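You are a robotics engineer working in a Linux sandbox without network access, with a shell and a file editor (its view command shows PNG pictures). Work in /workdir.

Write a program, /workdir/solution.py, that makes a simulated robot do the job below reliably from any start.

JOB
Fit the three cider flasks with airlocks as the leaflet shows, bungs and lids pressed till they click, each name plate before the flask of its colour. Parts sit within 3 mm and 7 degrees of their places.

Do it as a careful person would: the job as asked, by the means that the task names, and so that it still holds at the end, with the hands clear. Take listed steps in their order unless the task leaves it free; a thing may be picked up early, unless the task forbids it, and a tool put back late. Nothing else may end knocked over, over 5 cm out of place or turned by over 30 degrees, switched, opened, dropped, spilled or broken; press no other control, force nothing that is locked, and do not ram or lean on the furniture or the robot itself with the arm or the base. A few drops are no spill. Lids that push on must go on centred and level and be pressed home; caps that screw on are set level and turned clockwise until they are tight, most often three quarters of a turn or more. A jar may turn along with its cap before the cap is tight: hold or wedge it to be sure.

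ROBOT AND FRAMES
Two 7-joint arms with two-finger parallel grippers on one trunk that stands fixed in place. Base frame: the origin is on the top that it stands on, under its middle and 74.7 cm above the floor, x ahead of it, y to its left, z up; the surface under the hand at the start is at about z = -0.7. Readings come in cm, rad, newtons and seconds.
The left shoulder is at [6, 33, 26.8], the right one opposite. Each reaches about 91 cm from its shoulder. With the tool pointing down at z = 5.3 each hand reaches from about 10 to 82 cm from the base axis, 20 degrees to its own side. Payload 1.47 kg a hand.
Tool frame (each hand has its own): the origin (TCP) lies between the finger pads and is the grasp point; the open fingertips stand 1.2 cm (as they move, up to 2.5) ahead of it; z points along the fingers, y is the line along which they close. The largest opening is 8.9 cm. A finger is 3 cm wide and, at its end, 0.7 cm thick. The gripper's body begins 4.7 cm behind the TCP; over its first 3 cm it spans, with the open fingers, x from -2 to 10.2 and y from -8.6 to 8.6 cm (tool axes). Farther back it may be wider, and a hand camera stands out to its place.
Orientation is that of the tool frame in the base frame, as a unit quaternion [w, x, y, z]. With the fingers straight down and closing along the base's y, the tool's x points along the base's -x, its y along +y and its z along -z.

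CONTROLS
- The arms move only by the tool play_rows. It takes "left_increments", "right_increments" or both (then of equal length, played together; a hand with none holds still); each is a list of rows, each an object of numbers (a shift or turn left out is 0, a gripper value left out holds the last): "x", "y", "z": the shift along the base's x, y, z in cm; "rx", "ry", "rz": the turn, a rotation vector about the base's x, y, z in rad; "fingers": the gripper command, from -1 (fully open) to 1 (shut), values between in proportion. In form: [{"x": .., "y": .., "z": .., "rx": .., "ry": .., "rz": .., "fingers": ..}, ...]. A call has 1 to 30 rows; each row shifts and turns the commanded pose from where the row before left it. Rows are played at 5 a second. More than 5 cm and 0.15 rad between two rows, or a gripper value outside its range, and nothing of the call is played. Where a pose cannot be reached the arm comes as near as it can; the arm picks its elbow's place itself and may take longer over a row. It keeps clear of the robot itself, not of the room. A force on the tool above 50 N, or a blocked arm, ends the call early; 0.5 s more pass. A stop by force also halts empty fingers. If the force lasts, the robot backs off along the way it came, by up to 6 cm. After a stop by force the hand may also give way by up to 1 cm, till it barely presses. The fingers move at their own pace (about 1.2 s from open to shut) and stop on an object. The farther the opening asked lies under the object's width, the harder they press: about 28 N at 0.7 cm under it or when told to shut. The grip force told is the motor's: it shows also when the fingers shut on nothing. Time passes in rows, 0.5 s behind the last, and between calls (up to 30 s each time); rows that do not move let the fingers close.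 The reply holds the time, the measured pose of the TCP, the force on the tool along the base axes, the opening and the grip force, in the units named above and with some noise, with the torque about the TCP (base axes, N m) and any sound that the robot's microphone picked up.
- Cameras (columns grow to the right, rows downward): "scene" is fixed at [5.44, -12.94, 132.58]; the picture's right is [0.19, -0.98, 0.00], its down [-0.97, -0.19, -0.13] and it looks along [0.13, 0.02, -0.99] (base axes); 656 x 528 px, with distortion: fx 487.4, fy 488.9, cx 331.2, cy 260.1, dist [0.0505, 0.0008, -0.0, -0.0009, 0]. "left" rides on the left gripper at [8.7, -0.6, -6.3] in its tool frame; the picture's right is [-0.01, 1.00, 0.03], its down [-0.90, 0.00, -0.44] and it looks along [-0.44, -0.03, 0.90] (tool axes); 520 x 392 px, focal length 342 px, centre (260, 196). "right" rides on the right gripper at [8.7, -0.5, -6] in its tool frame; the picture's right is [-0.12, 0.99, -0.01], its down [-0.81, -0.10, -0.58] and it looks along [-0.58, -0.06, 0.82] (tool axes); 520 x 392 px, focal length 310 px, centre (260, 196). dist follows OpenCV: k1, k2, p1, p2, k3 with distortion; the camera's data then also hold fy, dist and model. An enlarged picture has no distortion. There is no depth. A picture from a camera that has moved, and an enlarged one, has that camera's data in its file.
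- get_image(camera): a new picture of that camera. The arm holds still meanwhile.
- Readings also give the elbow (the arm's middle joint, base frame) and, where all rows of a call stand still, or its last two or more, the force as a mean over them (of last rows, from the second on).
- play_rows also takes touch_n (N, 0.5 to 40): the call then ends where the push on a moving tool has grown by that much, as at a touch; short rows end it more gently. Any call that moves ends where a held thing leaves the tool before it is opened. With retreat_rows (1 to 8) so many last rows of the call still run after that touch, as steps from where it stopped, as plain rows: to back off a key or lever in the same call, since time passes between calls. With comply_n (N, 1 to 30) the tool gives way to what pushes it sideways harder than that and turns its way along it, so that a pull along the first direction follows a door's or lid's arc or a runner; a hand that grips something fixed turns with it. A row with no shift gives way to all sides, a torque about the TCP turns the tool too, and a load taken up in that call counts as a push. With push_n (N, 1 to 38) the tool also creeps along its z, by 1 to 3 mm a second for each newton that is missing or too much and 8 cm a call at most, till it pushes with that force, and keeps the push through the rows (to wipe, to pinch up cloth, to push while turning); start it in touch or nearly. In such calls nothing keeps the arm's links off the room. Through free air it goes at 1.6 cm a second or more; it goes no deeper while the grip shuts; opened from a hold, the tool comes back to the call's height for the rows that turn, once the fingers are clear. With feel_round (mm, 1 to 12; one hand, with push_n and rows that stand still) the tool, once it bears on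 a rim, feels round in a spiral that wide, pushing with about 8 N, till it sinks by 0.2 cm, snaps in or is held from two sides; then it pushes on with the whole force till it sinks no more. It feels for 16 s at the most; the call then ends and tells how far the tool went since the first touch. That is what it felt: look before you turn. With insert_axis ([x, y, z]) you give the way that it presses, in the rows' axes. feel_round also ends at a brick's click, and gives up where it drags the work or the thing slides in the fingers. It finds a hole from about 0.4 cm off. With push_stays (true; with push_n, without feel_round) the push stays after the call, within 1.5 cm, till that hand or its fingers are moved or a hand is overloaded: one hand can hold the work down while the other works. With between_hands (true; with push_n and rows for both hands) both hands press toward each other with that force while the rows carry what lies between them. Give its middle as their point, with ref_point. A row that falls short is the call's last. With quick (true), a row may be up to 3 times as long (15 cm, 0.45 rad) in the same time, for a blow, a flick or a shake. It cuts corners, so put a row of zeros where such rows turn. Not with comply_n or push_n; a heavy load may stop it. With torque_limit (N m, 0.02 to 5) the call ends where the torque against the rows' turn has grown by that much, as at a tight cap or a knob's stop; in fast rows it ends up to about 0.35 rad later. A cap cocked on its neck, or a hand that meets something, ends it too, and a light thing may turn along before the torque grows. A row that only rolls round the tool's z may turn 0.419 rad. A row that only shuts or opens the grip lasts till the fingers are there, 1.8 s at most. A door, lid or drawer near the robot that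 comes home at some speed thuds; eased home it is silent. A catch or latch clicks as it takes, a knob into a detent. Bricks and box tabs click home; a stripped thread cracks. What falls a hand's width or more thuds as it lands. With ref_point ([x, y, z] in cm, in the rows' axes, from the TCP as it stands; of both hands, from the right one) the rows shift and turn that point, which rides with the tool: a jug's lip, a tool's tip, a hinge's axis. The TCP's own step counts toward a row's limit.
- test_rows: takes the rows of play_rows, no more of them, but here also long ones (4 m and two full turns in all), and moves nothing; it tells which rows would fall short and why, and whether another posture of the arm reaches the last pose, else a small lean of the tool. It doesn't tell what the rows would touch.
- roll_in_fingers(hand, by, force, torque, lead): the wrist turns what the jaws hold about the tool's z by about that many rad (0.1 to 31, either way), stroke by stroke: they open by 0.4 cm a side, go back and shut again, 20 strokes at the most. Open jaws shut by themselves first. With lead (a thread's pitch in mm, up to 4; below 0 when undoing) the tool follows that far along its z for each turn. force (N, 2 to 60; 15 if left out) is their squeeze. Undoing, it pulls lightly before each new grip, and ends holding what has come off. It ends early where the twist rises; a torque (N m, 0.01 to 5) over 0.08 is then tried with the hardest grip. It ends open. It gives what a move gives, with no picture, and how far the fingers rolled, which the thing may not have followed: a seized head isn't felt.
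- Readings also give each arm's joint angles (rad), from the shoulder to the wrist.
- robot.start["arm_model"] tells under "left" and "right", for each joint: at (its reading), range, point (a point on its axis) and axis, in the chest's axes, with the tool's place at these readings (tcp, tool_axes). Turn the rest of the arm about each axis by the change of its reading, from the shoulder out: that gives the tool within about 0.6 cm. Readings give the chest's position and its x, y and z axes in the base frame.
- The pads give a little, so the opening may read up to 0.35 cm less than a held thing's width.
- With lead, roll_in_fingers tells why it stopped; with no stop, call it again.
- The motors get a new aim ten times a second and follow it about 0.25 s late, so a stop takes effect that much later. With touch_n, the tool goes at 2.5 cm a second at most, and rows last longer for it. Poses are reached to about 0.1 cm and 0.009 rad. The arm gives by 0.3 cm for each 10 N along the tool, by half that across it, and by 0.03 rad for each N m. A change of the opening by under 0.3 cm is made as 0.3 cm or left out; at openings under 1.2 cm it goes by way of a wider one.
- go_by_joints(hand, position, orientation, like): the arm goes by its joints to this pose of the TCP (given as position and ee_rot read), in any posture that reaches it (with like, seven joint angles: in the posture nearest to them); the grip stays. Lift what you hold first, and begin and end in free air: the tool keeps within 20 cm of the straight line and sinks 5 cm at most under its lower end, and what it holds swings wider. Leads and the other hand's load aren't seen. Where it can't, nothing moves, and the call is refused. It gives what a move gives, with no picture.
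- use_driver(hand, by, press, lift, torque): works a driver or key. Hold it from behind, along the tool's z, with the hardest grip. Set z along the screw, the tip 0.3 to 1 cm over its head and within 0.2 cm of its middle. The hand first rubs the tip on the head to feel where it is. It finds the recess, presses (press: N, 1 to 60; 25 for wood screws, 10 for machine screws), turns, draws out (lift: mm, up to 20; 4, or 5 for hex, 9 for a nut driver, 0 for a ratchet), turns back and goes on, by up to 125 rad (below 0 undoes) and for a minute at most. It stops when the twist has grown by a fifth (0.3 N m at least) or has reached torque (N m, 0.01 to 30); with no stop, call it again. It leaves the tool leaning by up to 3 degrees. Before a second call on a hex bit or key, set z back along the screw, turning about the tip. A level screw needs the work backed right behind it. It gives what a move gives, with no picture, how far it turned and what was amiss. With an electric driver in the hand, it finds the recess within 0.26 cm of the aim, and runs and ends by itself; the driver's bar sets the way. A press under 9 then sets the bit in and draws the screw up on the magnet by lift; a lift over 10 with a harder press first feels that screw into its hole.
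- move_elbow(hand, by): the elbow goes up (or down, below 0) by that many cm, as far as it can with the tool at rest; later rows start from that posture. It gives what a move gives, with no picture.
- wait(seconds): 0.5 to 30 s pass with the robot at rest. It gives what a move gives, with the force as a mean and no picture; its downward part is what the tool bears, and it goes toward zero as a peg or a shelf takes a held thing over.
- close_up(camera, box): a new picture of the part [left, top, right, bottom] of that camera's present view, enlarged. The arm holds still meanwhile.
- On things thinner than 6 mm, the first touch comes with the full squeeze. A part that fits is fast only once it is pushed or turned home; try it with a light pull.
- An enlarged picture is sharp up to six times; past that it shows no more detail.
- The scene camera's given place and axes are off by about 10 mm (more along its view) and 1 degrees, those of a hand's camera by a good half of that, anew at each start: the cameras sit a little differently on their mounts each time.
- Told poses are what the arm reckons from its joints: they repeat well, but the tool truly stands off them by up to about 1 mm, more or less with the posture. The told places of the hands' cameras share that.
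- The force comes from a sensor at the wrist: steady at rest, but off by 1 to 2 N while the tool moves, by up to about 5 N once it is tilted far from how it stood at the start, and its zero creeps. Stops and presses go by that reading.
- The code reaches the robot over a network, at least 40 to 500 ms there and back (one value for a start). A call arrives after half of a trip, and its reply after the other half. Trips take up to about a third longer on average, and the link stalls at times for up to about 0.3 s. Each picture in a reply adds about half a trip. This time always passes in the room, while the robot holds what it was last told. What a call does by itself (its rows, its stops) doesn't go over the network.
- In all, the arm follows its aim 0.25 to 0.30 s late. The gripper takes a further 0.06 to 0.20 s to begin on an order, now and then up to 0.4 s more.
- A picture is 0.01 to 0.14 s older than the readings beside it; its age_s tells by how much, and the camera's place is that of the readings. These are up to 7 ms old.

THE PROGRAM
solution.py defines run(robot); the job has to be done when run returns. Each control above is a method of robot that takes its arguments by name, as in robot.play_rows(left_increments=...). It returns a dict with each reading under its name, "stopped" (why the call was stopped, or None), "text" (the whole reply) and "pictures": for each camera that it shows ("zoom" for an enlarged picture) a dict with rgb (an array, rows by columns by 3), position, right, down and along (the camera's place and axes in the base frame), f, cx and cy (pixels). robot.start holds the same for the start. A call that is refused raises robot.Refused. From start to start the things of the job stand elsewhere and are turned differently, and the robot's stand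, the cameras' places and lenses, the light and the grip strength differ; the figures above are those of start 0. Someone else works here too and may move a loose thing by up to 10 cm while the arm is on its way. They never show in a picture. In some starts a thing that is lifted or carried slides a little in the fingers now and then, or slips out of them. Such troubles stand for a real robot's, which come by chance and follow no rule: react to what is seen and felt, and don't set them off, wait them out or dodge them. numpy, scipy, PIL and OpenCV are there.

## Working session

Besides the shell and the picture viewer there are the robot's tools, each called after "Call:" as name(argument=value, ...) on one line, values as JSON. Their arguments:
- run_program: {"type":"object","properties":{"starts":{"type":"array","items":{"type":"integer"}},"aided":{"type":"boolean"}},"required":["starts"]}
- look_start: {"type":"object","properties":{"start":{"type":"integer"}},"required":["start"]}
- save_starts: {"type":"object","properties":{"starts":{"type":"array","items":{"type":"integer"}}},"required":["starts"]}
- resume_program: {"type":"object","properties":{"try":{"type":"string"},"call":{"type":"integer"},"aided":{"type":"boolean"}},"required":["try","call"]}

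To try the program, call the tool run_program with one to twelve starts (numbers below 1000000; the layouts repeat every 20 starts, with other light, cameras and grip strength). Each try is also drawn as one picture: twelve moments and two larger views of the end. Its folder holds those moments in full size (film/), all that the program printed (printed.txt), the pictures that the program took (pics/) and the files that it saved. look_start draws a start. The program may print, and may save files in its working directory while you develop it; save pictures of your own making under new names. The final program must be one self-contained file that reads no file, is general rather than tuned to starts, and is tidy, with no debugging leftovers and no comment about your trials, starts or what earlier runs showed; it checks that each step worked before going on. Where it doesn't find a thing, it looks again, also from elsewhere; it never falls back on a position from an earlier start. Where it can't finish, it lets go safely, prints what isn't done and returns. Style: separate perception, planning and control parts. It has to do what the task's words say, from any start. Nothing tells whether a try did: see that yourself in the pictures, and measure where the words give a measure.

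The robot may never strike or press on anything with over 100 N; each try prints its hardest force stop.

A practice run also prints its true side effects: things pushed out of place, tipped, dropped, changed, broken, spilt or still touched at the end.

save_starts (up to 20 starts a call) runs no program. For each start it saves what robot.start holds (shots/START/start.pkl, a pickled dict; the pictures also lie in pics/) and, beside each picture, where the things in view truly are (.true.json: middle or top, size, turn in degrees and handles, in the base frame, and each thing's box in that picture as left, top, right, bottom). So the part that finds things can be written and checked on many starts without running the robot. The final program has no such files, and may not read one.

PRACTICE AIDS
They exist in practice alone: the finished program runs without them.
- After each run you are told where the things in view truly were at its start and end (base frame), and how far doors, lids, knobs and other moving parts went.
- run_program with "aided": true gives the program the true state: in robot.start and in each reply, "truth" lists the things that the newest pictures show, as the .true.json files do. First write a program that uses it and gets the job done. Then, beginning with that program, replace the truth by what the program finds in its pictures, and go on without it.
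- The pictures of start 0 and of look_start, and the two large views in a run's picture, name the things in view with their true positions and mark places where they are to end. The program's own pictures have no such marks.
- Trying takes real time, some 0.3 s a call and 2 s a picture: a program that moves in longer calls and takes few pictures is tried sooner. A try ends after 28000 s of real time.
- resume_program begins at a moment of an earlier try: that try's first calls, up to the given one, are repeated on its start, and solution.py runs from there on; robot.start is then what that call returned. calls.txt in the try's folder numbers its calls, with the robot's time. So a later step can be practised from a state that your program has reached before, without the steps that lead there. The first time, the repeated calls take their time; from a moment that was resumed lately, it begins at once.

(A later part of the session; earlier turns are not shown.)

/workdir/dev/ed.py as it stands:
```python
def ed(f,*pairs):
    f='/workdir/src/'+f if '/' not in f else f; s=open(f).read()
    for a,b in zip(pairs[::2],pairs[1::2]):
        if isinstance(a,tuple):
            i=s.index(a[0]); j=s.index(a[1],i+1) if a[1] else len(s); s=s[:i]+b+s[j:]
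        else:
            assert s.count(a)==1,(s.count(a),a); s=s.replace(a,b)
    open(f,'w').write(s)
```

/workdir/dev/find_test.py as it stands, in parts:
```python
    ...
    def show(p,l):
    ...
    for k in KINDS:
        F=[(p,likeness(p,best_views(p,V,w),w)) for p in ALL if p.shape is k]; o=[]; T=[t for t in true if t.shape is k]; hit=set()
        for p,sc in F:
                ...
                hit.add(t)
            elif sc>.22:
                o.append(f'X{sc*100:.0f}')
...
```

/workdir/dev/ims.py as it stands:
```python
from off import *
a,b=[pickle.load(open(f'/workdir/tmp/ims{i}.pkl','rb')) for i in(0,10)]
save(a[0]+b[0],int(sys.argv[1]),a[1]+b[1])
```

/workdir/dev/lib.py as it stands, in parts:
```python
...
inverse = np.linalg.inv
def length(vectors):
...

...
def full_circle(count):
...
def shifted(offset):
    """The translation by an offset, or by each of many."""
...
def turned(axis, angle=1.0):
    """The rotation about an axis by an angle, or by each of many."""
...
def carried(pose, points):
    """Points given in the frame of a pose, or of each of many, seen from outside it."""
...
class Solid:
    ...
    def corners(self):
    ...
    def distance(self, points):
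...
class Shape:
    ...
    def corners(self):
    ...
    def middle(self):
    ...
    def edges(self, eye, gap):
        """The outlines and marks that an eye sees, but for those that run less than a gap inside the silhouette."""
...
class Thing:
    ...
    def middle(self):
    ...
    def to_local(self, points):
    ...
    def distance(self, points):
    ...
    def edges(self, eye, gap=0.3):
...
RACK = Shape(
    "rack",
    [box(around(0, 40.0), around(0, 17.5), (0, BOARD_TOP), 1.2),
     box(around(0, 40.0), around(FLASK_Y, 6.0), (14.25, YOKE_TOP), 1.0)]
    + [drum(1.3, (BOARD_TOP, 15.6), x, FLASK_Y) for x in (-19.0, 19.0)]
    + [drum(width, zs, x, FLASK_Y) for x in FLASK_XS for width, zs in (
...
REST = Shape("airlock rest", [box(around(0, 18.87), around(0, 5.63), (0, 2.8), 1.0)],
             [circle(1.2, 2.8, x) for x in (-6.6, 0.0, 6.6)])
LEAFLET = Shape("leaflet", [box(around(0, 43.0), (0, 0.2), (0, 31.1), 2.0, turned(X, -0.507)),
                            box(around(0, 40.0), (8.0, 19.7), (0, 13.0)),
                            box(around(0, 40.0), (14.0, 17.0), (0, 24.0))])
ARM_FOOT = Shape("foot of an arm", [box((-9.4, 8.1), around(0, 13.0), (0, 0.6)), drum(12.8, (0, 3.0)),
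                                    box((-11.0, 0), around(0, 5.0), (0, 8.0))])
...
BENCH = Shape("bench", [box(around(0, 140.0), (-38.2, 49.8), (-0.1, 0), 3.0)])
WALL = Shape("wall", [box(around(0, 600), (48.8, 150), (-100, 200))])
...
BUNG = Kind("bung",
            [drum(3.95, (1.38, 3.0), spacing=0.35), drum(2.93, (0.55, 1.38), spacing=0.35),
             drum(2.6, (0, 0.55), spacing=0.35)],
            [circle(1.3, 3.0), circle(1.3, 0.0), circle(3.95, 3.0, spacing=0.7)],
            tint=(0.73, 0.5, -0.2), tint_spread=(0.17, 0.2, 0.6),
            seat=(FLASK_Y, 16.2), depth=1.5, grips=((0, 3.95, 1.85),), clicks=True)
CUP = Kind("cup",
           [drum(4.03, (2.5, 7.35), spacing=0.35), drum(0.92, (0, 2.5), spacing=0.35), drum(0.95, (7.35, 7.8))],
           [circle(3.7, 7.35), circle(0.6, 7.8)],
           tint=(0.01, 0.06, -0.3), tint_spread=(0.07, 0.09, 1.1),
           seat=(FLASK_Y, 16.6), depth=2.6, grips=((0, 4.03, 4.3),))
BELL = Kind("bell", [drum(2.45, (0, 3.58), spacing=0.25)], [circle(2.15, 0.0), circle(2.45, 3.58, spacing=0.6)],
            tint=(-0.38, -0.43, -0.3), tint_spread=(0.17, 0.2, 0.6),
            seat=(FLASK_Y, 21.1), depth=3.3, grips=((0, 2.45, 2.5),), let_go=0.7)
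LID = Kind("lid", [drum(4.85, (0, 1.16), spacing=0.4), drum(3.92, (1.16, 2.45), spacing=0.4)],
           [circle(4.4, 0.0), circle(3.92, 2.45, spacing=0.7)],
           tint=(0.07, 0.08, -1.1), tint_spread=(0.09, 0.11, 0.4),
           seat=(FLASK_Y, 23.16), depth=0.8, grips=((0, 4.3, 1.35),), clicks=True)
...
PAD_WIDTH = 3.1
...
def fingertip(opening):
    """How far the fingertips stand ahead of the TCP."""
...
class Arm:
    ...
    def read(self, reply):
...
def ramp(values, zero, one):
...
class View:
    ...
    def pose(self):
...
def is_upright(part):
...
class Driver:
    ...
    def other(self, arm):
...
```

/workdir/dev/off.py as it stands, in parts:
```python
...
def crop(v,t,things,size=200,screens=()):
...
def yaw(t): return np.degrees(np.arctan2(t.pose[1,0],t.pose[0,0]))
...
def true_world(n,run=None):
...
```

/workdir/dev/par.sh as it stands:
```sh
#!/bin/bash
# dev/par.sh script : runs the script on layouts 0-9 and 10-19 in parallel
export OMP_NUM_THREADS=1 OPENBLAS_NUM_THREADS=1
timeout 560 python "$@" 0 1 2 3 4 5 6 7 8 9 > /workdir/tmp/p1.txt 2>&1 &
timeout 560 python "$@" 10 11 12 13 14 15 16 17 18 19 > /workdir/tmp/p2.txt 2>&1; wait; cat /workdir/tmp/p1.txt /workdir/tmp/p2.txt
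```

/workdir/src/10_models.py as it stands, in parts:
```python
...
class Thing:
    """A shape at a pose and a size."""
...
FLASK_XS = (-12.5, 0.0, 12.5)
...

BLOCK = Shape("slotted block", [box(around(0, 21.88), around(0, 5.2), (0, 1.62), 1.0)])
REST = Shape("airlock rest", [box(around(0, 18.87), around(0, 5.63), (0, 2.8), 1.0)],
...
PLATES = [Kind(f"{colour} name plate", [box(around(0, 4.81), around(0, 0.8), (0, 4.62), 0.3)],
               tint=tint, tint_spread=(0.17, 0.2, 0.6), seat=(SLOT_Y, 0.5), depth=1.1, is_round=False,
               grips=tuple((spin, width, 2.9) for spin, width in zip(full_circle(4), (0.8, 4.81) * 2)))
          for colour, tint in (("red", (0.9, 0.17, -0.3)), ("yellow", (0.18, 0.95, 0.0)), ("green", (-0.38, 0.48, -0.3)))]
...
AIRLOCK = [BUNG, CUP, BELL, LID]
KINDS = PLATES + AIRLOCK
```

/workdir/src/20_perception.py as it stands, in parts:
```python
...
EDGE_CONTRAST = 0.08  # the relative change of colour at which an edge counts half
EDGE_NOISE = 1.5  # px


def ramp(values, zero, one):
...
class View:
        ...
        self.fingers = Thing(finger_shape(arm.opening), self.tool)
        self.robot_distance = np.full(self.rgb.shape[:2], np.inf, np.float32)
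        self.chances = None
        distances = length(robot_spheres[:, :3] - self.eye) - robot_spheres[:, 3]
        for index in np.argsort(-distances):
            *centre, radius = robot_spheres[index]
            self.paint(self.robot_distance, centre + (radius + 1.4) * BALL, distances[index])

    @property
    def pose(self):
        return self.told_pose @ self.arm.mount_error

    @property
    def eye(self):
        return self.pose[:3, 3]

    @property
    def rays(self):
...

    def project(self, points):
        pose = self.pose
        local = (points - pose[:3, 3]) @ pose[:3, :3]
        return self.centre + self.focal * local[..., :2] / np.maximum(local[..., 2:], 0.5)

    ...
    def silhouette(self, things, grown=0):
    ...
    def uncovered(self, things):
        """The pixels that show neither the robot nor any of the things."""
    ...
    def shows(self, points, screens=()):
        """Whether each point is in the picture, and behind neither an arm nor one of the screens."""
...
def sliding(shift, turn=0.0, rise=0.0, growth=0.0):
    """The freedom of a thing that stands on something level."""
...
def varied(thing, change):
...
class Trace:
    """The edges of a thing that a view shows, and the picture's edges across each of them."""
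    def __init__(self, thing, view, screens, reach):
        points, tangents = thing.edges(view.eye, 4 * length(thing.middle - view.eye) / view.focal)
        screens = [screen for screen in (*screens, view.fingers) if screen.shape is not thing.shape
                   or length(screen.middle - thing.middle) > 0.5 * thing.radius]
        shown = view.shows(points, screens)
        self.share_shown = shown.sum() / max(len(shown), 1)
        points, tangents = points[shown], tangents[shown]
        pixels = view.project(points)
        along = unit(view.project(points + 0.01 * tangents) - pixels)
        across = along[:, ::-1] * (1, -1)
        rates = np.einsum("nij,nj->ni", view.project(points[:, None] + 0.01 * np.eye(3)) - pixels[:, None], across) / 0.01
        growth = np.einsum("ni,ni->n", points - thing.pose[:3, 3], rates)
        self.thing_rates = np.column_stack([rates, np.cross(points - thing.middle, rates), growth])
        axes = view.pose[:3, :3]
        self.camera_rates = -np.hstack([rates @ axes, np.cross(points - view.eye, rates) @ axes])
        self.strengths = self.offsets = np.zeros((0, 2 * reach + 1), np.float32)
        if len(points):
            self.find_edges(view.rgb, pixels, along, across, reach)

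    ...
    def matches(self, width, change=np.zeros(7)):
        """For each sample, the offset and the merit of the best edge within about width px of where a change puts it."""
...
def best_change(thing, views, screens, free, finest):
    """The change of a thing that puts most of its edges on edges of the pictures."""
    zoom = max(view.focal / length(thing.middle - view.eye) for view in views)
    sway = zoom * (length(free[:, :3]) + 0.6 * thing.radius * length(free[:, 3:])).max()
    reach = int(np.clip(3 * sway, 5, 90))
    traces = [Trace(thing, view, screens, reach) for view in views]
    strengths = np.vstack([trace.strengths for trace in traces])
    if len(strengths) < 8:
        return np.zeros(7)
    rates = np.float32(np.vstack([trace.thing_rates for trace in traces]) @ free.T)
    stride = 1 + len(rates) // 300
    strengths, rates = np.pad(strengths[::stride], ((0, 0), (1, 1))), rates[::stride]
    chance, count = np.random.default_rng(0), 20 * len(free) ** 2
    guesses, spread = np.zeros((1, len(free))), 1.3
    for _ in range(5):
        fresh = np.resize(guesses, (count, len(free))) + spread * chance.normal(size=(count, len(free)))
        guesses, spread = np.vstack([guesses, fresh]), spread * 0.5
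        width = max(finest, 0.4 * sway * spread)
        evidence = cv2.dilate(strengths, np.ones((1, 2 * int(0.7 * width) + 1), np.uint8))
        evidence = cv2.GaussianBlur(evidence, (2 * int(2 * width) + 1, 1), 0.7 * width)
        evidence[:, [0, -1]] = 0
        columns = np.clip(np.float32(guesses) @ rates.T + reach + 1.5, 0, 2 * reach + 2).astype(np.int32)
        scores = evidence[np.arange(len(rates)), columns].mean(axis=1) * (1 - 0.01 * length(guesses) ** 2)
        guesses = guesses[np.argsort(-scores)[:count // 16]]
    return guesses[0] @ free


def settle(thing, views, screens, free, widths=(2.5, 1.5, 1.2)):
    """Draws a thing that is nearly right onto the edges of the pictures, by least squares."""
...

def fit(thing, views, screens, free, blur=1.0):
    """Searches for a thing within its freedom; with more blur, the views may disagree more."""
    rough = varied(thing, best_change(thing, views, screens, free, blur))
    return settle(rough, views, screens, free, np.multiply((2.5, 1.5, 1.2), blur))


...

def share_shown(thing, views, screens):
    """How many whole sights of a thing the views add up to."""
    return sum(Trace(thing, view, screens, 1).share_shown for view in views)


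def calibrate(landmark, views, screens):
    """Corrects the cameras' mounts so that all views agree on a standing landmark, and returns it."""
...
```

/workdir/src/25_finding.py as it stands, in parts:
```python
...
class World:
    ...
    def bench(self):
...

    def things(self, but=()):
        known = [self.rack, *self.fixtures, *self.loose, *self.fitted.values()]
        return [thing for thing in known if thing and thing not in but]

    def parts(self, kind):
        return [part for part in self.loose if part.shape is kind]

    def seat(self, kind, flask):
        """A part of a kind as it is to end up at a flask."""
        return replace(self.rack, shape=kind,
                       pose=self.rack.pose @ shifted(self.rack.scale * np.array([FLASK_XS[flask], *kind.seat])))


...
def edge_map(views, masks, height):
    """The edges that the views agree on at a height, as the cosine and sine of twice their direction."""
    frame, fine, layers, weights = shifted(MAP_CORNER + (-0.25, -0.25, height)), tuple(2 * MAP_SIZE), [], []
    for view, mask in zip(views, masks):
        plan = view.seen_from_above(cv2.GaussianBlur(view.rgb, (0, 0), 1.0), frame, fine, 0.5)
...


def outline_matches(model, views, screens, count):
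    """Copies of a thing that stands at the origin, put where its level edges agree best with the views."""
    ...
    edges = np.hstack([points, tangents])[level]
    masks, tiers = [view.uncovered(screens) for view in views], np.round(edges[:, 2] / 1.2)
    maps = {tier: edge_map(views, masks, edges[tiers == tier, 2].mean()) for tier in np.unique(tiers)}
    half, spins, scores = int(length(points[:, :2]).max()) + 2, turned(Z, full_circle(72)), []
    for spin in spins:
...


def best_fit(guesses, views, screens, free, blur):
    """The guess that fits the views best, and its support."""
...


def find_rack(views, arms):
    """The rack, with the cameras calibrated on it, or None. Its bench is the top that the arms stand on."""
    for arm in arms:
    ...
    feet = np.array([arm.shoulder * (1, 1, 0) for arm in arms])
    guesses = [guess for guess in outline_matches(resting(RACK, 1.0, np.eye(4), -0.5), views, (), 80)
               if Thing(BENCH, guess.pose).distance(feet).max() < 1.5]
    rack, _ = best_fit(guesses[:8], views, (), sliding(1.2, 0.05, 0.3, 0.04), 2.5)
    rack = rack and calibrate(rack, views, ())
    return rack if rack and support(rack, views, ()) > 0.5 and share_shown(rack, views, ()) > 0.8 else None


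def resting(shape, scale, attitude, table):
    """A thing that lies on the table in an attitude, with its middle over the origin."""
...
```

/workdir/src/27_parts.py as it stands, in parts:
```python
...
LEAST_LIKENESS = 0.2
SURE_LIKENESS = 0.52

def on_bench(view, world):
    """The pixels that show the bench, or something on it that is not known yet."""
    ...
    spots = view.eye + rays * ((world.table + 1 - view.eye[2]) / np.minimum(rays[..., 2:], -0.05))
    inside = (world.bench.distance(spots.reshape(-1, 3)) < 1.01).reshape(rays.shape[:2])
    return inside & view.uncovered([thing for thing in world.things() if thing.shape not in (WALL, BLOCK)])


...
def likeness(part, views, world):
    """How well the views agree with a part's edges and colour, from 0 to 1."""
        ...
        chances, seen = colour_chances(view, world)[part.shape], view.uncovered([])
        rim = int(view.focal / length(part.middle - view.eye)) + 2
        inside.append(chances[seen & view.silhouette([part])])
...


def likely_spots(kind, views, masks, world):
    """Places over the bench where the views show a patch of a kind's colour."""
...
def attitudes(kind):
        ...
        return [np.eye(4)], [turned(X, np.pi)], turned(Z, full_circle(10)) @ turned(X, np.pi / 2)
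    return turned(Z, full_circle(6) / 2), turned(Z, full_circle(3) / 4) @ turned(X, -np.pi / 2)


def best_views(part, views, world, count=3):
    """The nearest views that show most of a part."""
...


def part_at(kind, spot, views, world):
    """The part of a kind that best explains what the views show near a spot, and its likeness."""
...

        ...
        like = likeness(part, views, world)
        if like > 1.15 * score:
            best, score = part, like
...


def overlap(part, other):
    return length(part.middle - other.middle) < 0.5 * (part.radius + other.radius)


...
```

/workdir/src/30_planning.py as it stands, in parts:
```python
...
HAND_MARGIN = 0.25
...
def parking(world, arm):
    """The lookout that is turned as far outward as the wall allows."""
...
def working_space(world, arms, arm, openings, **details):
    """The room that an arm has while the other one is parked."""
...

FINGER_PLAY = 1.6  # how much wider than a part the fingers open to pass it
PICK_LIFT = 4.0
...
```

View /workdir/tmp/a.jpg

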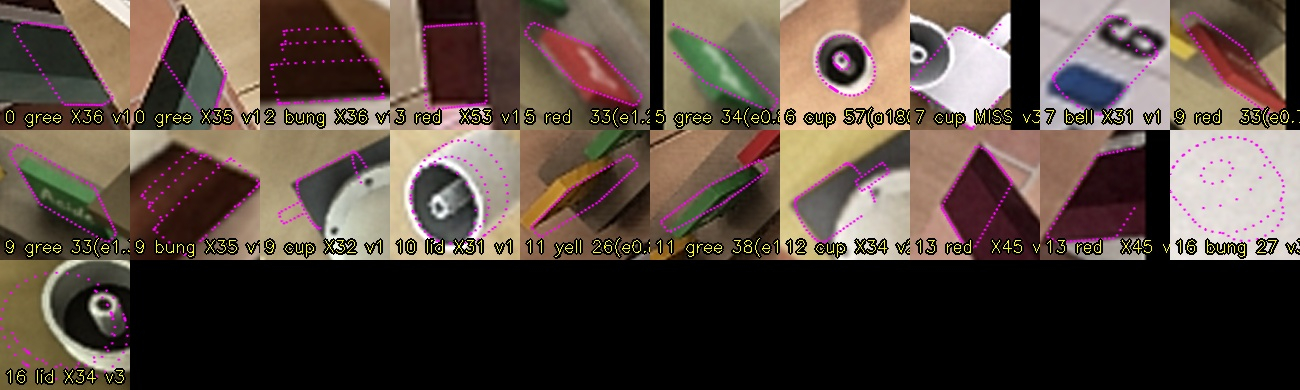

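```bash
cd /workdir && python - <<'E'
import sys; sys.path.insert(0,'dev')
from ed import ed
ed('20_perception.py','''    def project(self, points):''','''    def zoom(self, thing):
        """How many pixels a centimetre of a thing spans."""
        return self.focal / length(thing.middle - self.eye)

    def project(self, points):''',
'4 * length(thing.middle - view.eye) / view.focal)','4 / view.zoom(thing))',
'''    zoom = max(view.focal / length(thing.middle - view.eye) for view in views)
''','''    zoom = max(view.zoom(thing) for view in views)
''',
('def fit(thing','def share_shown'),'''def model_blur(thing, views):
    """How many pixels the edges may be off because the model is not exact."""
    return max([1.0] + [view.zoom(thing) * MODEL_ERROR for view in views])


def fit(thing, views, screens, free, blur=1.0):
    """Searches for a thing within its freedom; with more blur, the views may disagree more."""
    blur *= model_blur(thing, views)
    rough = varied(thing, best_change(thing, views, screens, free, blur))
    return settle(rough, views, screens, free, np.multiply((2.5, 1.5, 1.2), blur))


def support(thing, views, screens, blur=1.0):
    """How well the pictures show the thing's edges where it is thought to be, from 0 to 1."""
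    width = 1.2 * blur * model_blur(thing, views)
    merits = np.concatenate([Trace(thing, view, screens, int(3 * width)).matches(width)[1] for view in views])
    return merits.sum() / (len(merits) + 10)


def best_fit(guesses, views, screens, free, blur=1.0):
    """The guess that can be fitted to the views best, and its support."""
    def rated(things):
        return max(((thing, support(thing, views, screens, blur)) for thing in things), key=lambda pair: pair[1])

    best, _ = rated([fit(guess, views, screens, free, blur) for guess in guesses])
    return rated([best, fit(best, views, screens, 0.5 * free, blur)])


''','EDGE_NOISE = 1.5  # px\n','EDGE_NOISE = 1.5  # px\nMODEL_ERROR = 0.06\n')
ed('25_finding.py',('def best_fit','def find_rack'),'',
'''    rack, _ = best_fit(guesses[:8], views, (), sliding(1.2, 0.05, 0.3, 0.04), 2.5)
    rack = rack and calibrate(rack, views, ())
    return rack if rack and support''','''    if not guesses:
        return None
    rack, _ = best_fit(guesses[:8], views, (), sliding(1.2, 0.05, 0.3, 0.04), 2.5)
    rack = calibrate(rack, views, ())
    return rack if support''',
'def resting(','''def find_furniture(models, views, world, growth=0.0):
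    """The best match on the bench for any of some things that stand at the origin, or None."""
    screens = [thing for thing in world.things() if thing.shape is not WALL]
    guesses = [guess for model in models for guess in outline_matches(model, views, [on_bench(view, world, model.corners[:, 2].max()) for view in views], 6)]
    fits = [best_fit([guess], seen, screens, sliding(1.2, 0.05, 0.1, growth), 1.5)
            for guess in guesses if (seen := best_views(guess, views, world, 0.25))]
    return max(fits, key=lambda pair: pair[1], default=(None, 0))


def resting(''',
'def outline_matches(model, views, screens, count):','def outline_matches(model, views, masks, count):',
'masks, tiers = [view.uncovered(screens) for view in views], np.round(edges[:, 2] / 1.2)','tiers = np.round(edges[:, 2] / 1.2)',
'''    guesses = [guess for guess in outline_matches(resting(RACK, 1.0, np.eye(4), -0.5), views, (), 80)
''','''    masks = [view.uncovered([]) for view in views]
    guesses = [guess for guess in outline_matches(resting(RACK, 1.0, np.eye(4), -0.5), views, masks, 80)
''')
ed('25_finding.py',"[on_bench(view, world, model.corners[:, 2].max()) for view in views]","[view.uncovered(screens) for view in views]")
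ed('27_parts.py',"    inside = (world.bench.distance(spots.reshape(-1, 3)) < 1.01).reshape(rays.shape[:2])\n","    inside = world.over_bench(spots)\n",
'int(view.focal / length(part.middle - view.eye)) + 2','int(view.zoom(part)) + 2',
'full_circle(6) / 2','full_circle(9) / 2','1.15 * score','1.3 * score',
('def best_views','def part_at'),'''def best_views(thing, views, world, share=0.6):
    """The three sharpest views that show a good share of a thing."""
    views = sorted(views, key=lambda view: -view.zoom(thing))
    showing = (view for view in views
               if view.shows(thing.corners).any() and share_shown(thing, [view], world.things()) > share)
    return list(itertools.islice(showing, 3))


''',('def overlap',None),'''def explained(part, others, views):
    """Whether most of what the views show of a part is accounted for by others."""
    bodies = [view.silhouette([part]) for view in views]
    shared = sum((body & view.silhouette(others)).sum() for body, view in zip(bodies, views))
    return shared >= 0.45 * np.sum(bodies)


def find_parts(kinds, views, world):
    """The parts of some kinds that the views show besides the known ones, each with its likeness, the surest first."""
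    masks = [on_bench(view, world) for view in views]
    found, kept = {}, {}
    for kind in sorted(kinds, key=lambda kind: (not kind.is_round, kind is CUP)):
        for spot in likely_spots(kind, views, masks, world):
            if not any(like > SURE_LIKENESS and length(part.middle - spot) < 2.5 for part, like in found.items()):
                part, like = part_at(kind, spot, views, world)
                if like > LEAST_LIKENESS:
                    found[part] = like
    for part in sorted(found, key=found.get, reverse=True):
        if not explained(part, [*kept, *world.loose], best_views(part, views, world, 0.4)):
            kept[part] = found[part]
    return kept


''')
ed('25_finding.py',('    @property\n    def bench','    def things'),'''    def over_bench(self, points):
        """Whether each point is over the bench and clear of its borders."""
        return np.all(np.abs(carried(inverse(self.rack.pose), points) - BENCH.middle)[..., :2] < BENCH.solids[0].half[:2] - 3, axis=-1)

''')
ed('./dev/find_test.py',"F=[(p,likeness(p,best_views(p,V,w),w)) for p in ALL if p.shape is k]","F=[(p,l) for p,l in ALL.items() if p.shape is k]","elif sc>.22","elif sc>.27")
E
python dev/build.py; dev/par.sh dev/find_test.py; python dev/ims.py 10
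cat > dev/furn_test.py <<'E'
from off import *
ims=[];labs=[]
for n in map(int,sys.argv[1:]):
    w,A,V=true_world(n); true=w.fixtures[3:]; w.fixtures=w.fixtures[:3]; w.loose=[]; t0=time.time(); out=[]; s=w.rack.scale
    for models,g in (([resting(LEAFLET,1,np.eye(4),w.table)],.04),([resting(REST,s,turned(X,a),w.table) for a in (0,np.pi/2)],0)):
        p,sc=find_furniture(models,V,w,g); T=[t for t in true if t.shape is p.shape]
        out.append(f'{sc:.2f} '+(f'e{length(T[0].middle-p.middle):.1f}' if T else '?')+f' {carried(inverse(w.rack.pose),p.middle)[:2].round()} {(yaw(p)-yaw(w.rack)+180)%360-180:.0f}'); w.fixtures.append(p)
        v=max(V,key=lambda v:share_shown(p,[v],w.things())); ims.append(crop(v,p,[p],150)); labs.append(f'{n} {sc:.2f}')
    print(n,' | '.join(out),'%.0fs'%(time.time()-t0),flush=True)
pickle.dump((ims,labs),open(f'/workdir/tmp/ims{sys.argv[1]}.pkl','wb'))
E
cp tmp/a.jpg tmp/b.jpg; dev/par.sh dev/furn_test.py; python dev/ims.py 10
```

```text
1402 lines
0 44 | 47 | 52 | 56 54 54 | 67 62 56 X31 X28 | 71 67 65 | 71 67 67 15s
1 53 | 51 X28 | 49 | 61 55 54 | 62 60 59 | 67 60 57 | 67 66 59 12s
2 44 | 51 | 41 | 57 54 53 | 63 63 62 X30 | 63 62 58 | 60 58 57 12s
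3 53 | 65 | 56 | 61 57 54 | 69 68 57 | 67 65 65 | 71 67 67 14s
4 49 | 56 | 46(e0.8) | 59 56 55 | 70 66 60 X31 X28 | 66 65 63 | 65 64 61 16s
5 39(e0.9) | 61 | 34(e0.8) | 53 52 49 | 59 57 53 | 59 54 52 | 63 62 58 14s
6 47(e0.6) | 59(e0.8) | 42 | 61 54 51 | 57 50 45 | 64 62 55 | 66 62 61 15s
7 53 | 56 | 44 | 60 58 55 | 68 66 MISS3 | 64 64 61 X31 | 66 62 61 15s
8 47 | 55 | 49 | 54 53 41 | 60 57 53 X27 | 60 57 53 | 63 58 55 14s
9 38(e0.9) | 47 | 33(e1.4) | 62 61 50 | 61 59 42 | 61 60 58 | 65 62 60 14s
10 48 | 50 | 49(e1.0) | 57 53 48 | 67 49 21(e1.7)(a90) | 65 63 60 | 69 65 61 X27 16s
11 48 | 25(e0.8) | 44 | 57 55 MISS0 | 64 55 44 | 62 61 54 | 63 61 58 16s
12 46 | 37(e0.9) X31 | 44 | 57 52 47 | 65 63 54 | 63 59 57 | 60 60 56 16s
13 43 | 50 | 42 | 58 52 49 | 60 57 55 | 63 59 59 | 67 64 55 15s
14 52(e0.9) | 55(e0.8) | 52 | 61 57 50 | 62 62 49 X28 | 61 60 57 | 69 62 57 15s
15 44 | 41 | 44 | 58 58 54 | 62 60 56 | 67 65 60 | 66 66 65 16s
16 50(e0.9) | 53 | 44 | 58 52 27 | 63 55 54 | 64 62 35 | 67 63 61 13s
17 45(e0.6) | 54 | 48(e0.7) | 54 53 47 | 62 53 51 | 59 59 57 | 62 54 53 16s
18 38 | 35(e1.0) | 43(e0.7) | 56 54 51 | 59 59 56 | 64 56 56 | 64 58 58 13s
19 40 | 46 | 42 | 56 53 49 | 61 55(e0.6) 53 | 54(e0.6) 50 49 | 58 57 56 17s
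0 0.67 e1.1 [-41.  37.] 0 | 0.61 ? [-35.  -2.] -180 3s
1 0.71 e0.2 [-39.  38.] -1 | 0.42 e64.2 [32.  7.] 178 4s
2 0.68 ? [-37.  36.] 4 | 0.54 e0.1 [-35.  -1.] 179 3s
3 0.59 e49.6 [-72.   3.] -90 | 0.52 e32.4 [-21.  28.] 179 3s
4 0.78 ? [-40.  38.] -0 | 0.59 e0.2 [-37.  -0.] 11 3s
5 0.70 e0.4 [-40.  38.] -0 | 0.44 e0.3 [-34.  -1.] 179 3s
6 0.47 ? [90. 56.] -108 | 0.43 e36.2 [-71.  -3.] -91 3s
7 0.71 ? [-45.  36.] 2 | 0.51 e0.6 [-41.  -3.] 156 3s
8 0.72 ? [-35.  37.] 6 | 0.56 ? [80. 32.] 90 3s
9 0.73 e0.5 [-32.  38.] -0 | 0.45 e113.7 [75. 28.] 90 3s
10 0.72 e0.2 [-40.  37.] 0 | 0.57 e54.6 [23. -9.] 25 4s
11 0.65 e41.4 [ 1. 42.] -180 | 0.52 e62.7 [ 27. -11.] 16 3s
12 0.73 ? [-38.  38.] -1 | 0.53 e0.1 [-33.   2.] 15 4s
13 0.61 e0.6 [-45.  37.] 1 | 0.50 ? [-35.  -1.] 173 3s
14 0.52 ? [-70.   2.] -90 | 0.60 ? [-27.  29.] 179 3s
15 0.64 e118.4 [79. 25.] -90 | 0.54 e34.8 [-27.  29.] -178 3s
16 0.46 e63.2 [-93.  14.] 90 | 0.47 e42.5 [-71.  20.] -90 3s
17 0.44 ? [-61.  11.] -90 | 0.53 e29.2 [-26.  29.] -178 3s
18 0.57 e26.9 [-60.  20.] -90 | 0.60 e30.6 [-27.  28.] 178 4s
19 0.72 e0.2 [-39.  37.] -0 | 0.45 e45.8 [-71.  26.] -90 3s
```

View /workdir/tmp/a.jpg

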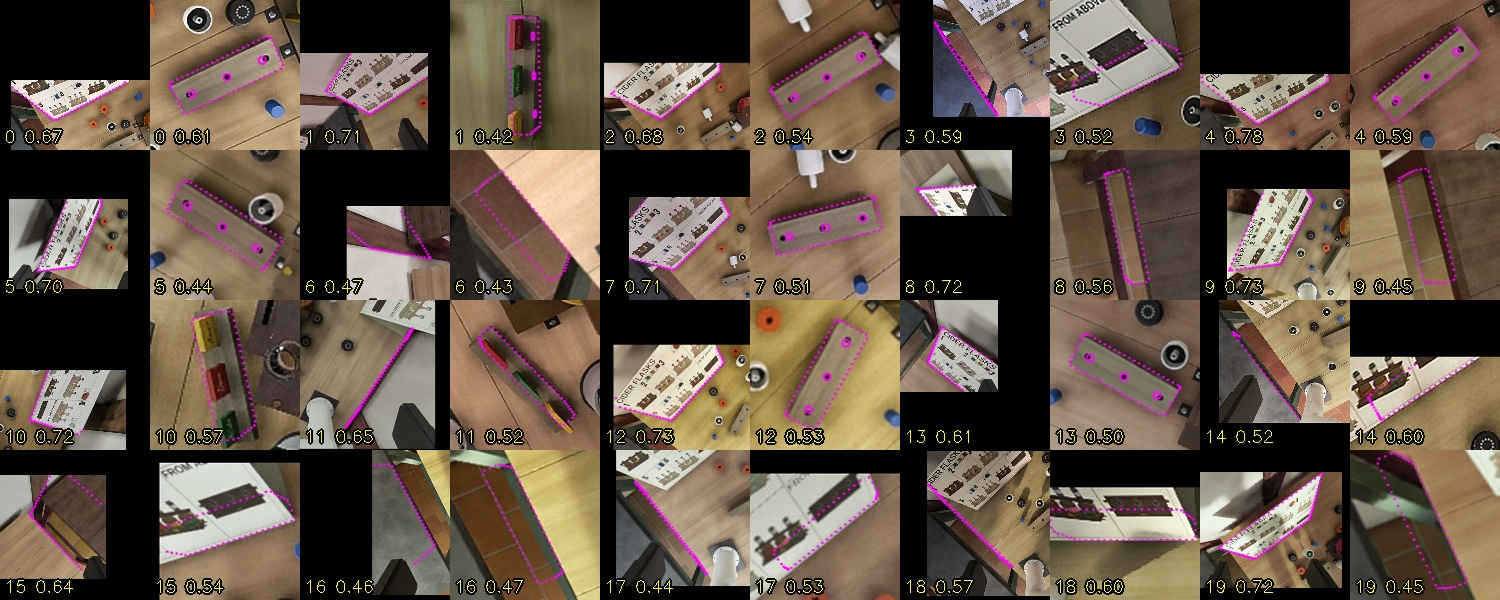

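```bash
cd /workdir && python - <<'E'
import sys; sys.path.insert(0,'dev')
from ed import ed
ed('25_finding.py',('def find_furniture','def resting'),'',
'def outline_matches(model, views, masks, count):','def outline_matches(model, views, masks, headings=full_circle(72), count=80):','turned(Z, full_circle(72)), []','turned(Z, headings), []','views, masks, 80)','views, masks)',
'''    def seat(self''','''    def missing(self, shape):
        """How many things of a shape have yet to be found."""
        return (len(FLASK_XS) if shape in AIRLOCK else 1) - sum(thing.shape is shape for thing in self.things())

    def seat(self''')
s=open('src/27_parts.py').read()
s+='''def furniture_guesses(shape, views, world):
    """Poses in which the leaflet, the block or the rest might stand."""
    size, screens = world.rack.scale, world.screens()
    if shape is BLOCK:
        return [Thing(BLOCK, shifted((world.table - plate.pose[2, 3]) * Z) @ plate.pose @ shifted(slot * size * X), size)
                for plate in world.loose if plate.shape in PLATES and is_upright(plate) for slot in BLOCK_SLOTS]
    masks = [view.uncovered(screens) for view in views]
    if shape is LEAFLET:
        model = resting(LEAFLET, 1.0, world.rack.pose, world.table)
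        guesses = outline_matches(model, views, masks, np.radians(np.arange(-30, 31, 3)))
    else:
        models = [resting(REST, size, turned(X, roll), world.table) for roll in (0, np.pi / 2)]
        guesses = itertools.chain(*zip(*(outline_matches(model, views, masks) for model in models)))
    return [guess for guess in guesses if world.over_bench(0.7 * guess.corners + 0.3 * guess.middle).all()][:10]


def find_furniture(shape, views, world):
    fits = [best_fit([guess], seen, world.screens(), sliding(1.2, 0.05, 0.1, 0.04 * (shape is LEAFLET)), 1.5)
            for guess in furniture_guesses(shape, views, world)
            if (seen := best_views(guess, views, world, 0.3 if shape is LEAFLET else 0.5))]
    return max(fits, key=lambda pair: pair[1], default=(None, 0.0))


def take_stock(world, views):
    """Adds to the world what the views surely show, and returns the doubtful things, the likeliest first."""
    doubtful = []

    def consider(thing, score, enough):
        if thing and world.missing(thing.shape) > 0:
            (doubtful if score < enough else world.loose if thing.shape in KINDS else world.fixtures).append(thing)
            thing.score = score

    if world.missing(LEAFLET):
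        consider(*find_furniture(LEAFLET, views, world), 0.55)
    for part, like in find_parts([kind for kind in KINDS if world.missing(kind)], views, world).items():
        consider(part, like, GOOD_LIKENESS)
    for shape in (BLOCK, REST):
        if world.missing(shape):
            consider(*find_furniture(shape, views, world), 0.4)
    return doubtful


'''
open('src/27_parts.py','w').write(s.replace('SURE_LIKENESS = 0.52','GOOD_LIKENESS = 0.38\nSURE_LIKENESS = 0.52'))
ed('25_finding.py','''    def parts(self''','''    def screens(self):
        """The things that can hide something on the bench."""
        return [thing for thing in self.things() if thing.shape is not WALL]

    def parts(self''')
ed('27_parts.py','[thing for thing in world.things() if thing.shape not in (WALL, BLOCK)]','[thing for thing in world.screens() if thing.shape is not BLOCK]')
ed('10_models.py','BLOCK = Shape','BLOCK_SLOTS = (-7.8, 0.0, 7.8)\nBLOCK = Shape')
E
python dev/build.py
cat > dev/furn_test.py <<'E'
from off import *
ims=[];labs=[]
for n in map(int,sys.argv[1:]):
    w,A,V=true_world(n); true=w.fixtures[3:]+w.loose; w.fixtures=w.fixtures[:3]; w.loose=[]; t0=time.time(); out=[]; s=w.rack.scale
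    take_stock(w,V); D=take_stock(w,V)
    for p in w.fixtures[3:]+D:
        T=[length(t.middle-p.middle) for t in true if t.shape is p.shape]
        out.append(f'{p.shape.name[-6:]}{"?"*(p in D)} {p.score:.2f} '+(f'e{min(T):.1f}' if T else ''))
        v=max(V,key=lambda v:share_shown(p,[v],w.things()))
        if p.shape not in KINDS and (not T or min(T)>1): ims.append(crop(v,p,[p],130)); labs.append(f'{n} {p.score:.2f}')
    print(n,len(w.loose),' | '.join(out),'%.0fs'%(time.time()-t0),flush=True)
    pickle.dump([(t.shape.name,t.pose,t.scale) for t in w.fixtures[3:]+w.loose+D],open(f'/workdir/data/found{n}.pkl','wb'))
pickle.dump((ims,labs),open(f'/workdir/tmp/ims{sys.argv[1]}.pkl','wb'))
E
dev/par.sh dev/furn_test.py; python dev/ims.py 10
```

```text
1445 lines
0 15 eaflet 0.67 e1.9 |  block 0.51  | k rest 0.57  20s
1 15 eaflet 0.71 e0.2 |  block 0.56 e0.5 | k rest 0.54 e0.3 17s
2 15 eaflet 0.68  |  block 0.56  | k rest 0.50 e0.1 17s
3 15 eaflet 0.76 e0.3 |  block 0.63  | k rest 0.58 e0.1 19s
4 15 eaflet 0.75  |  block 0.57  | k rest 0.58 e0.2 22s
5 14 eaflet 0.72 e0.5 | k rest 0.43 e5.2 |  plate? 0.34 e0.8 |  block? 0.38  19s
6 15 eaflet 0.59  |  block 0.49  | k rest 0.50 e0.2 18s
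7 15 eaflet 0.71  |  block 0.57  | k rest 0.47 e0.2 24s
8 15 eaflet 0.66  |  block 0.56 e0.2 | k rest 0.54  18s
9 14 eaflet 0.74 e0.6 |  block 0.53  | k rest 0.46 e0.3 |  plate? 0.29 e1.0 19s
10 14 eaflet 0.73 e0.3 |  block 0.50  | k rest 0.57 e0.2 | cup? 0.22 e41.2 | cup? 0.21 e1.7 26s
11 14 eaflet 0.61 e1.0 |  block 0.58 e0.2 | k rest 0.49 e44.1 22s
12 14 eaflet 0.73  |  block 0.58 e0.2 | k rest 0.48 e0.2 |  plate? 0.38 e0.7 |  plate? 0.31 e44.6 24s
13 15 eaflet 0.57 e2.5 |  block 0.46 e0.3 | k rest 0.51  20s
14 15 eaflet 0.67  |  block 0.57  | k rest 0.48  19s
15 15 eaflet 0.66 e0.7 |  block 0.67 e0.1 | k rest 0.50 e0.2 21s
16 13 eaflet 0.66 e0.4 |  block 0.47  | k rest 0.53 e0.2 | bell? 0.35 e0.3 | bung? 0.27 e0.2 | bung? 0.21 e15.2 19s
17 15 eaflet 0.66  |  block 0.48  | k rest? 0.37 e3.9 23s
18 15 eaflet 0.72 e0.1 |  block 0.48  | k rest 0.56 e0.2 19s
19 15 eaflet 0.72 e0.2 |  block 0.56  | k rest 0.50 e0.3 20s
```

View /workdir/tmp/a.jpg

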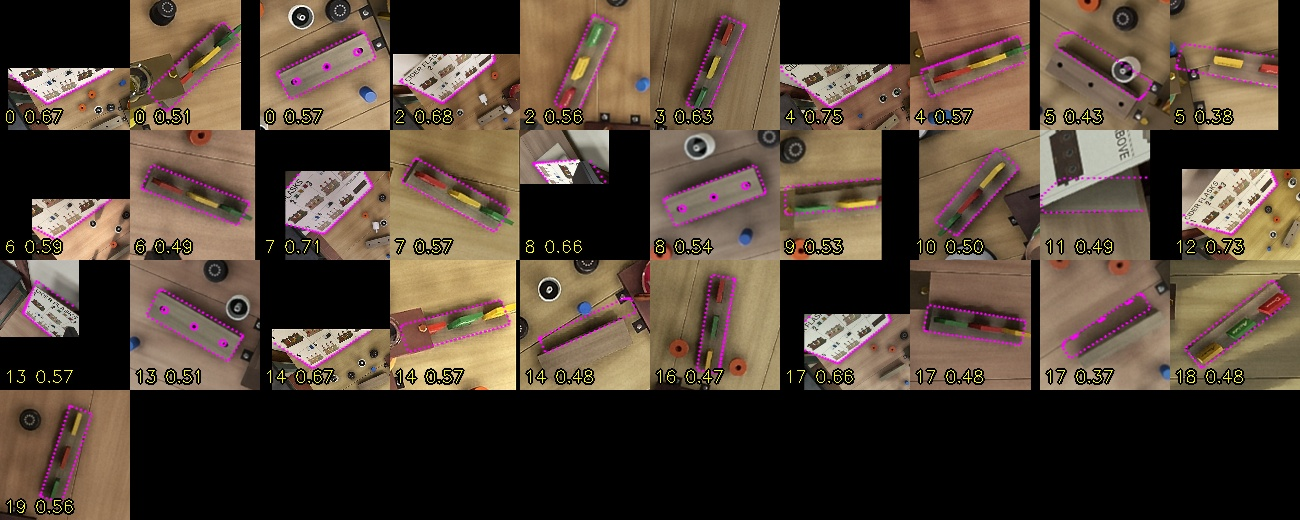

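```bash
cd /workdir && python - <<'E'
import sys; sys.path.insert(0,'dev')
from ed import ed
ed('27_parts.py',('def find_furniture',None),'''def find_furniture(shape, views, world):
    """The best match for the leaflet, the block or the rest, with its likeness; a single sight counts less."""
    found = {}
    for guess in furniture_guesses(shape, views, world):
        if seen := best_views(guess, views, world, 0.3 if shape is LEAFLET else 0.5):
            thing, score = best_fit([guess], seen, world.screens(), sliding(1.2, 0.05, 0.1, 0.04 * (shape is LEAFLET)), 1.5)
            if all(other.distance(thing.corners).min() > -1 and thing.distance(other.corners).min() > -1 for other in world.screens()):
                found[thing] = score * (0.7 if shape is LEAFLET or len(seen) == 1 else 1.0)
    return dict(sorted(found.items(), key=lambda pair: -pair[1])[:1])


def take_stock(world, views):
    """Adds to the world what the views surely show. Returns the doubtful things, each with its likeness."""
    doubtful = {}
    for shapes in ([LEAFLET], KINDS, [BLOCK], [REST]):
        if wanted := [shape for shape in shapes if world.missing(shape)]:
            found = find_parts(wanted, views, world) if shapes is KINDS else find_furniture(*wanted, views, world)
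            for thing, like in found.items():
                if like < GOOD_LIKENESS:
                    doubtful[thing] = like
                elif world.missing(thing.shape):
                    world.loose.append(thing)
    return {thing: like for thing, like in doubtful.items() if world.missing(thing.shape)}


''','[*kept, *world.loose]','[*kept, *world.parts(*KINDS)]','for plate in world.loose if plate.shape in PLATES and is_upright(plate)','for plate in world.parts(*PLATES) if is_upright(plate)')
ed('25_finding.py','''    def parts(self, kind):
        return [part for part in self.loose if part.shape is kind]''','''    def parts(self, *kinds):
        return [thing for thing in self.loose if thing.shape in kinds]''')
ed('30_planning.py',('FINGER_PLAY = 1.6',None),'''PICK_PLAY = 1.3  # how much wider than a part the fingers open to come down on it
PLACE_PLAY = 0.7  # and to leave it
PICK_LIFT = 4.2


@dataclass(eq=False)
class Grasp:
    """A tool pose in the frame of a part, and the part's width there."""

    pose: np.ndarray
    width: float
    cost: float


@dataclass(eq=False)
class Transfer:
    """How one arm takes a part to its seat or, if there is none, to another place on the bench."""

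    part: Thing
    grasp: Grasp
    pick: Visit
    place: Visit
    seat: Thing = None

    @property
    def cost(self):
        return self.grasp.cost + self.pick.cost + self.place.cost


def is_upright(part):
    return part.pose[2, 2] > 0.8


def grasps(part):
    """Ways to hold a part from its top, the tool leaning about the line along which it closes."""
    found = []
    tilts = np.radians(np.linspace(-75, 75, 11 if part.shape.is_round else 21))
    for (spin, width, low), tilt in itertools.product(part.shape.grips, tilts):
        lean = abs(tilt)
        corner = np.array([PAD_WIDTH * (2 * lean / np.pi - 0.5), 0, low * part.scale])
        if not is_upright(part):
            underneath = part.middle[2] - part.corners[:, 2].min() - HAND_MARGIN
            corner[0] = min(corner[0], underneath - PAD_WIDTH * np.cos(lean))
            corner[2] += min(corner[0], 0) * np.tan(lean)
        tip = (corner + PAD_WIDTH / 2 * np.array([np.cos(lean), 0, np.sin(lean)])) * (np.sign(tilt), 1, 1)
        pose = turned(Z, spin) @ shifted(tip) @ turned(Y, np.pi - tilt) @ shifted(-fingertip(width * part.scale) * Z)
        found.append(Grasp(pose, width * part.scale, 0.5 * lean + 1.2 * lean ** 2 + max(tilt, 0)))
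    return sorted(found, key=lambda grasp: grasp.cost)


def spun(part):
    """The poses that all put a part in the same place; in one of them its y is level."""
    if not part.shape.is_round:
        return part.pose[None]
    return part.pose @ turned(Z, np.arctan2(part.pose[2, 1], part.pose[2, 0]) + full_circle(24))


class Planner:
    """Plans how one part is moved."""

    def __init__(self, world, arms, part):
        self.world, self.arms, self.part = world, arms, part

    def visit(self, arm, grasp, poses, play, lift, start):
        load = replace(self.part, pose=inverse(grasp.pose))
        space = working_space(self.world, self.arms, arm, (grasp.width, grasp.width + play), load=load, ignore=[self.part])
        return space.visit(poses @ grasp.pose, lift, start)

    def pick(self, arm, grasp, poses):
        return self.visit(arm, grasp, poses, PICK_PLAY, PICK_LIFT, arm.posture)

    def place(self, arm, grasp, poses, start):
        return self.visit(arm, grasp, poses, PLACE_PLAY, self.part.shape.depth + 1.3, start)

    def transfer(self, poses):
        """The easiest way to take the part to any of some poses in one grasp, or None."""
        best = None
        for grasp, arm in itertools.product(grasps(self.part), self.arms):
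            if best and grasp.cost + 1.0 > best.cost:
                break
            pick = self.pick(arm, grasp, spun(self.part))
            place = pick and self.place(arm, grasp, poses, pick.entry_posture)
            if place and (not best or grasp.cost + pick.cost + place.cost < best.cost):
                best = Transfer(self.part, grasp, pick, place)
        return best

    def to_seat(self, seat):
        transfer = self.transfer(shifted(seat.shape.let_go * Z) @ spun(seat))
        return transfer and replace(transfer, seat=seat)

    def seating_grasps(self, seat):
        """The easiest few arms and grasps with which the part could be put into a seat."""
        poses = shifted(seat.shape.let_go * Z) @ spun(seat)
        able = ((arm, grasp) for grasp in grasps(seat) for arm in self.arms if self.place(arm, grasp, poses, arm.posture))
        return list(itertools.islice(able, 3))

    def free_spots(self):
        """Roomy places on the bench within easy reach, the best first."""
        spots = self.world.bench_grid(4.0).reshape(-1, 3)
        room = np.min([thing.distance(spots) for thing in self.world.things(but=[self.part])] + [length(spots) - 10], axis=0)
        reaches = np.array([length((spots - arm.shoulder)[:, :2]) for arm in self.arms])
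        awkward = ramp(reaches, 60, 85) + ramp(reaches, 35, 15)
        costs = 3 * ramp(room, 14, 4) + awkward.mean(axis=0) + 2 * awkward.min(axis=0) + length(spots - self.world.rack.middle) / 60
        for _ in range(8):
            best = spots[np.argmin(costs + 100 * (room < 6))]
            costs[length(spots - best) < 12] = np.inf
            yield best

    def to_bench(self, onward):
        """A transfer that stands the part on the bench so that one of some arms and grasps can take it on, or None."""
        for spot in self.free_spots():
            stands = shifted(spot) @ turned(Z, full_circle(12))
            handy = [any(self.pick(arm, grasp, stand[None]) for arm, grasp in onward) for stand in stands]
            if any(handy) and (transfer := self.transfer(stands if self.part.shape.is_round else stands[handy])):
                return transfer
        return None


def next_transfer(world, arms, seat):
    """What to move next so as to fill a seat: a part for it, straight or by way of the bench, or a part in its way."""
    planners = [Planner(world, arms, part) for part in sorted(world.parts(seat.shape), key=lambda part: world.rack.to_local(part.middle)[0])]
    onward = planners[0].seating_grasps(seat)
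    if onward:
        plans = itertools.chain((planner.to_seat(seat) for planner in planners), (planner.to_bench(onward) for planner in planners))
    else:
        near = [part for part in world.parts(*AIRLOCK) if length(part.middle - seat.middle) < 20]
        plans = (Planner(world, arms, part).to_bench([(arm, grasps(part)[0]) for arm in arms]) for part in near
                 if Planner(replace(world, loose=[thing for thing in world.loose if thing is not part]), arms, seat).seating_grasps(seat))
    return next(filter(None, plans), None)


''')
ed('25_finding.py','''    def things(self''','''    def bench_grid(self, pitch):
        """Points on the bench, clear of its borders."""
        (left, front, _), (right, back, _) = BENCH.corners.min(axis=0) + 4, BENCH.corners.max(axis=0) - 4
        x, y = np.meshgrid(np.arange(left, right + 1, pitch), np.arange(front, back + 1, pitch))
        return carried(self.rack.pose, np.stack([x, y, 0 * x], axis=-1))

    def things(self''')
s=open('dev/off.py').read()
s+='''SH={s.name:s for s in (RACK,BLOCK,REST,LEAFLET,ARM_FOOT,WALL,*KINDS)}
def full_world(n):
    """true world, completed by found furniture and the found direction of lying cups"""
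    w,A,V=true_world(n); w.loose+=w.fixtures[3:]; w.fixtures=w.fixtures[:3]
    for name,P,s in pickle.load(open(f'/workdir/data/found{n}.pkl','rb')):
        t=Thing(SH[name],P,s)
        if t.shape not in KINDS and w.missing(t.shape): w.loose.append(t)
        for p in w.parts(CUP):
            if t.shape is CUP and not is_upright(p) and length(p.middle-t.middle)<1.5 and p.pose[:3,2]@P[:3,2]<0: p.pose=shifted(p.middle)@turned(Z,np.pi)@shifted(-p.middle)@p.pose
    for a in A.values(): a.parking=parking(w,a)
    return w,A,V
'''
open('dev/off.py','w').write(s)
E
python dev/build.py
cat > dev/plan_test.py <<'E'
from off import *
for n in map(int,sys.argv[1:]):
    w,A,V=full_world(n); arms=list(A.values()); out=[]; t0=time.time()
    for kinds in (PLATES,[BUNG]*3,[CUP]*3,[BELL]*3,[LID]*3):
        for i in ((1,0,2) if kinds is PLATES else (0,1,2)):
            k=kinds[i]; s=w.seat(k,i); o=''
            for _ in range(3):
                T=next_transfer(w,arms,s) if w.parts(k) else None
                o+='--' if not T else f"{'B'*(T.part.shape is not k)}{T.pick.arm.side[0]}{tilt(T.grasp)}{'' if k.is_round else 'ef'[int(T.grasp.width<2)]}"
                if not T: break
                T.pick.arm.posture=T.place.entry_posture; b=arms[T.pick.arm is arms[0]]; b.posture=b.parking
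                if T.seat: w.loose.remove(T.part); w.fitted[k,i]=s; break
                T.part.pose=T.place.goal@inverse(T.grasp.pose); o+='>'
            out.append(o)
        out.append('|')
    print(n,' '.join(out),'%.0fs'%(time.time()-t0),flush=True)
E
dev/par.sh dev/plan_test.py
```

```text
1503 lines
0 r0e r0e r0e | l0 l0 r0 | r30 r0 r0 | r0 r0 r0 | l0 r0 r-15 | 10s
1 l-52f r0f>l0e r0e | l-15 r-15 r-15 | l-45 l-45 l0 | l0 l0 l15 | l0 l0 l0 | 12s
2 r-60f r-52f r-52f | r15 l0 r15 | r0 r60 -- | r0 r15 r0 | r0 r15 r15 | 22s
3 r-52f r-52f r-60f | r-15 r15 r15 | r15 r0 -- | r0 r15 r0 | l0 l15 r0 | 21s
4 r-52f r0e r0e | l0 r0 r0 | r0 r0 r0 | r0 r0 r0 | r0 r15 r0 | 13s
5 -- r-52f r-52f | l0 l15 r30 | l0 l-15 -- | r15 r15 r-15 | l0 l-30 r15 | 27s
6 r0e r0e r0e | r0 r0 r0 | l0 r0 r15 | r0 r15 r0 | r0 r0 r0 | 11s
7 r8e r0e r0e | r0 r0 r0 | r0 r30 r0 | r0 r30 r0 | r0 r0 r-15 | 11s
8 r0e r0e r15e | l0 r0 r0 | l0 l0 r-15 | r-30 r0 r0 | l15 l0 l0 | 9s
9 r0e r0e r0e | r0 r0 r0 | l-30 r0 r0 | r0 r15 r0 | r0 r0 r0 | 10s
10 r0e l-30e l-67f | r-30 l0 l15 | l-60 r0 r0 | l0 r0 r-15 | r0 l-15 l-15 | 27s
11 r15e Br0e>l-60f r0e | l0 l15 l0 | l0 l0 l0 | r-45 r-15 r-15 | r0 r0 r15 | 20s
12 r-52f r0e r-52f | l0 l0 r0 | r0 l0 r0 | r-15 r15 r0 | r0 r0 r0 | 19s
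13 r0e l0f>l-52f r0e | l0 l0 l0 | l0 l0 l0 | l0 l0 l0 | l0 l0 l0 | 16s
14 r0e r0e r0e | l0 r0 r0 | l0 r0 r0 | r0 r0 -- | r-15 r0 r0 | 15s
15 r-52f r15f>r0e r-30e | l0 r0 r0 | l0 r0 r0 | r0 r0 r0 | l0 l-15 r0 | 24s
16 -- r0f>l8e r0f>r-52f | l0 r30 r15 | r15 r30 r30 | l0 r30 r15 | l0 r30 r15 | 25s
17 r-52f r0e r-52f | l0 l0 r0 | r0 l0 l-15 | l0 l-15 r0 | r0 r0 r15 | 13s
18 r0e r0e r0e | r0 r0 r0 | l0 l0 r0 | r-15 r0 r0 | l0 l0 r0 | 9s
19 r-52f r-52f r-52f | l0 r15 r15 | r0 r15 r15 | r0 r15 r15 | l0 r15 r15 | 18s
```

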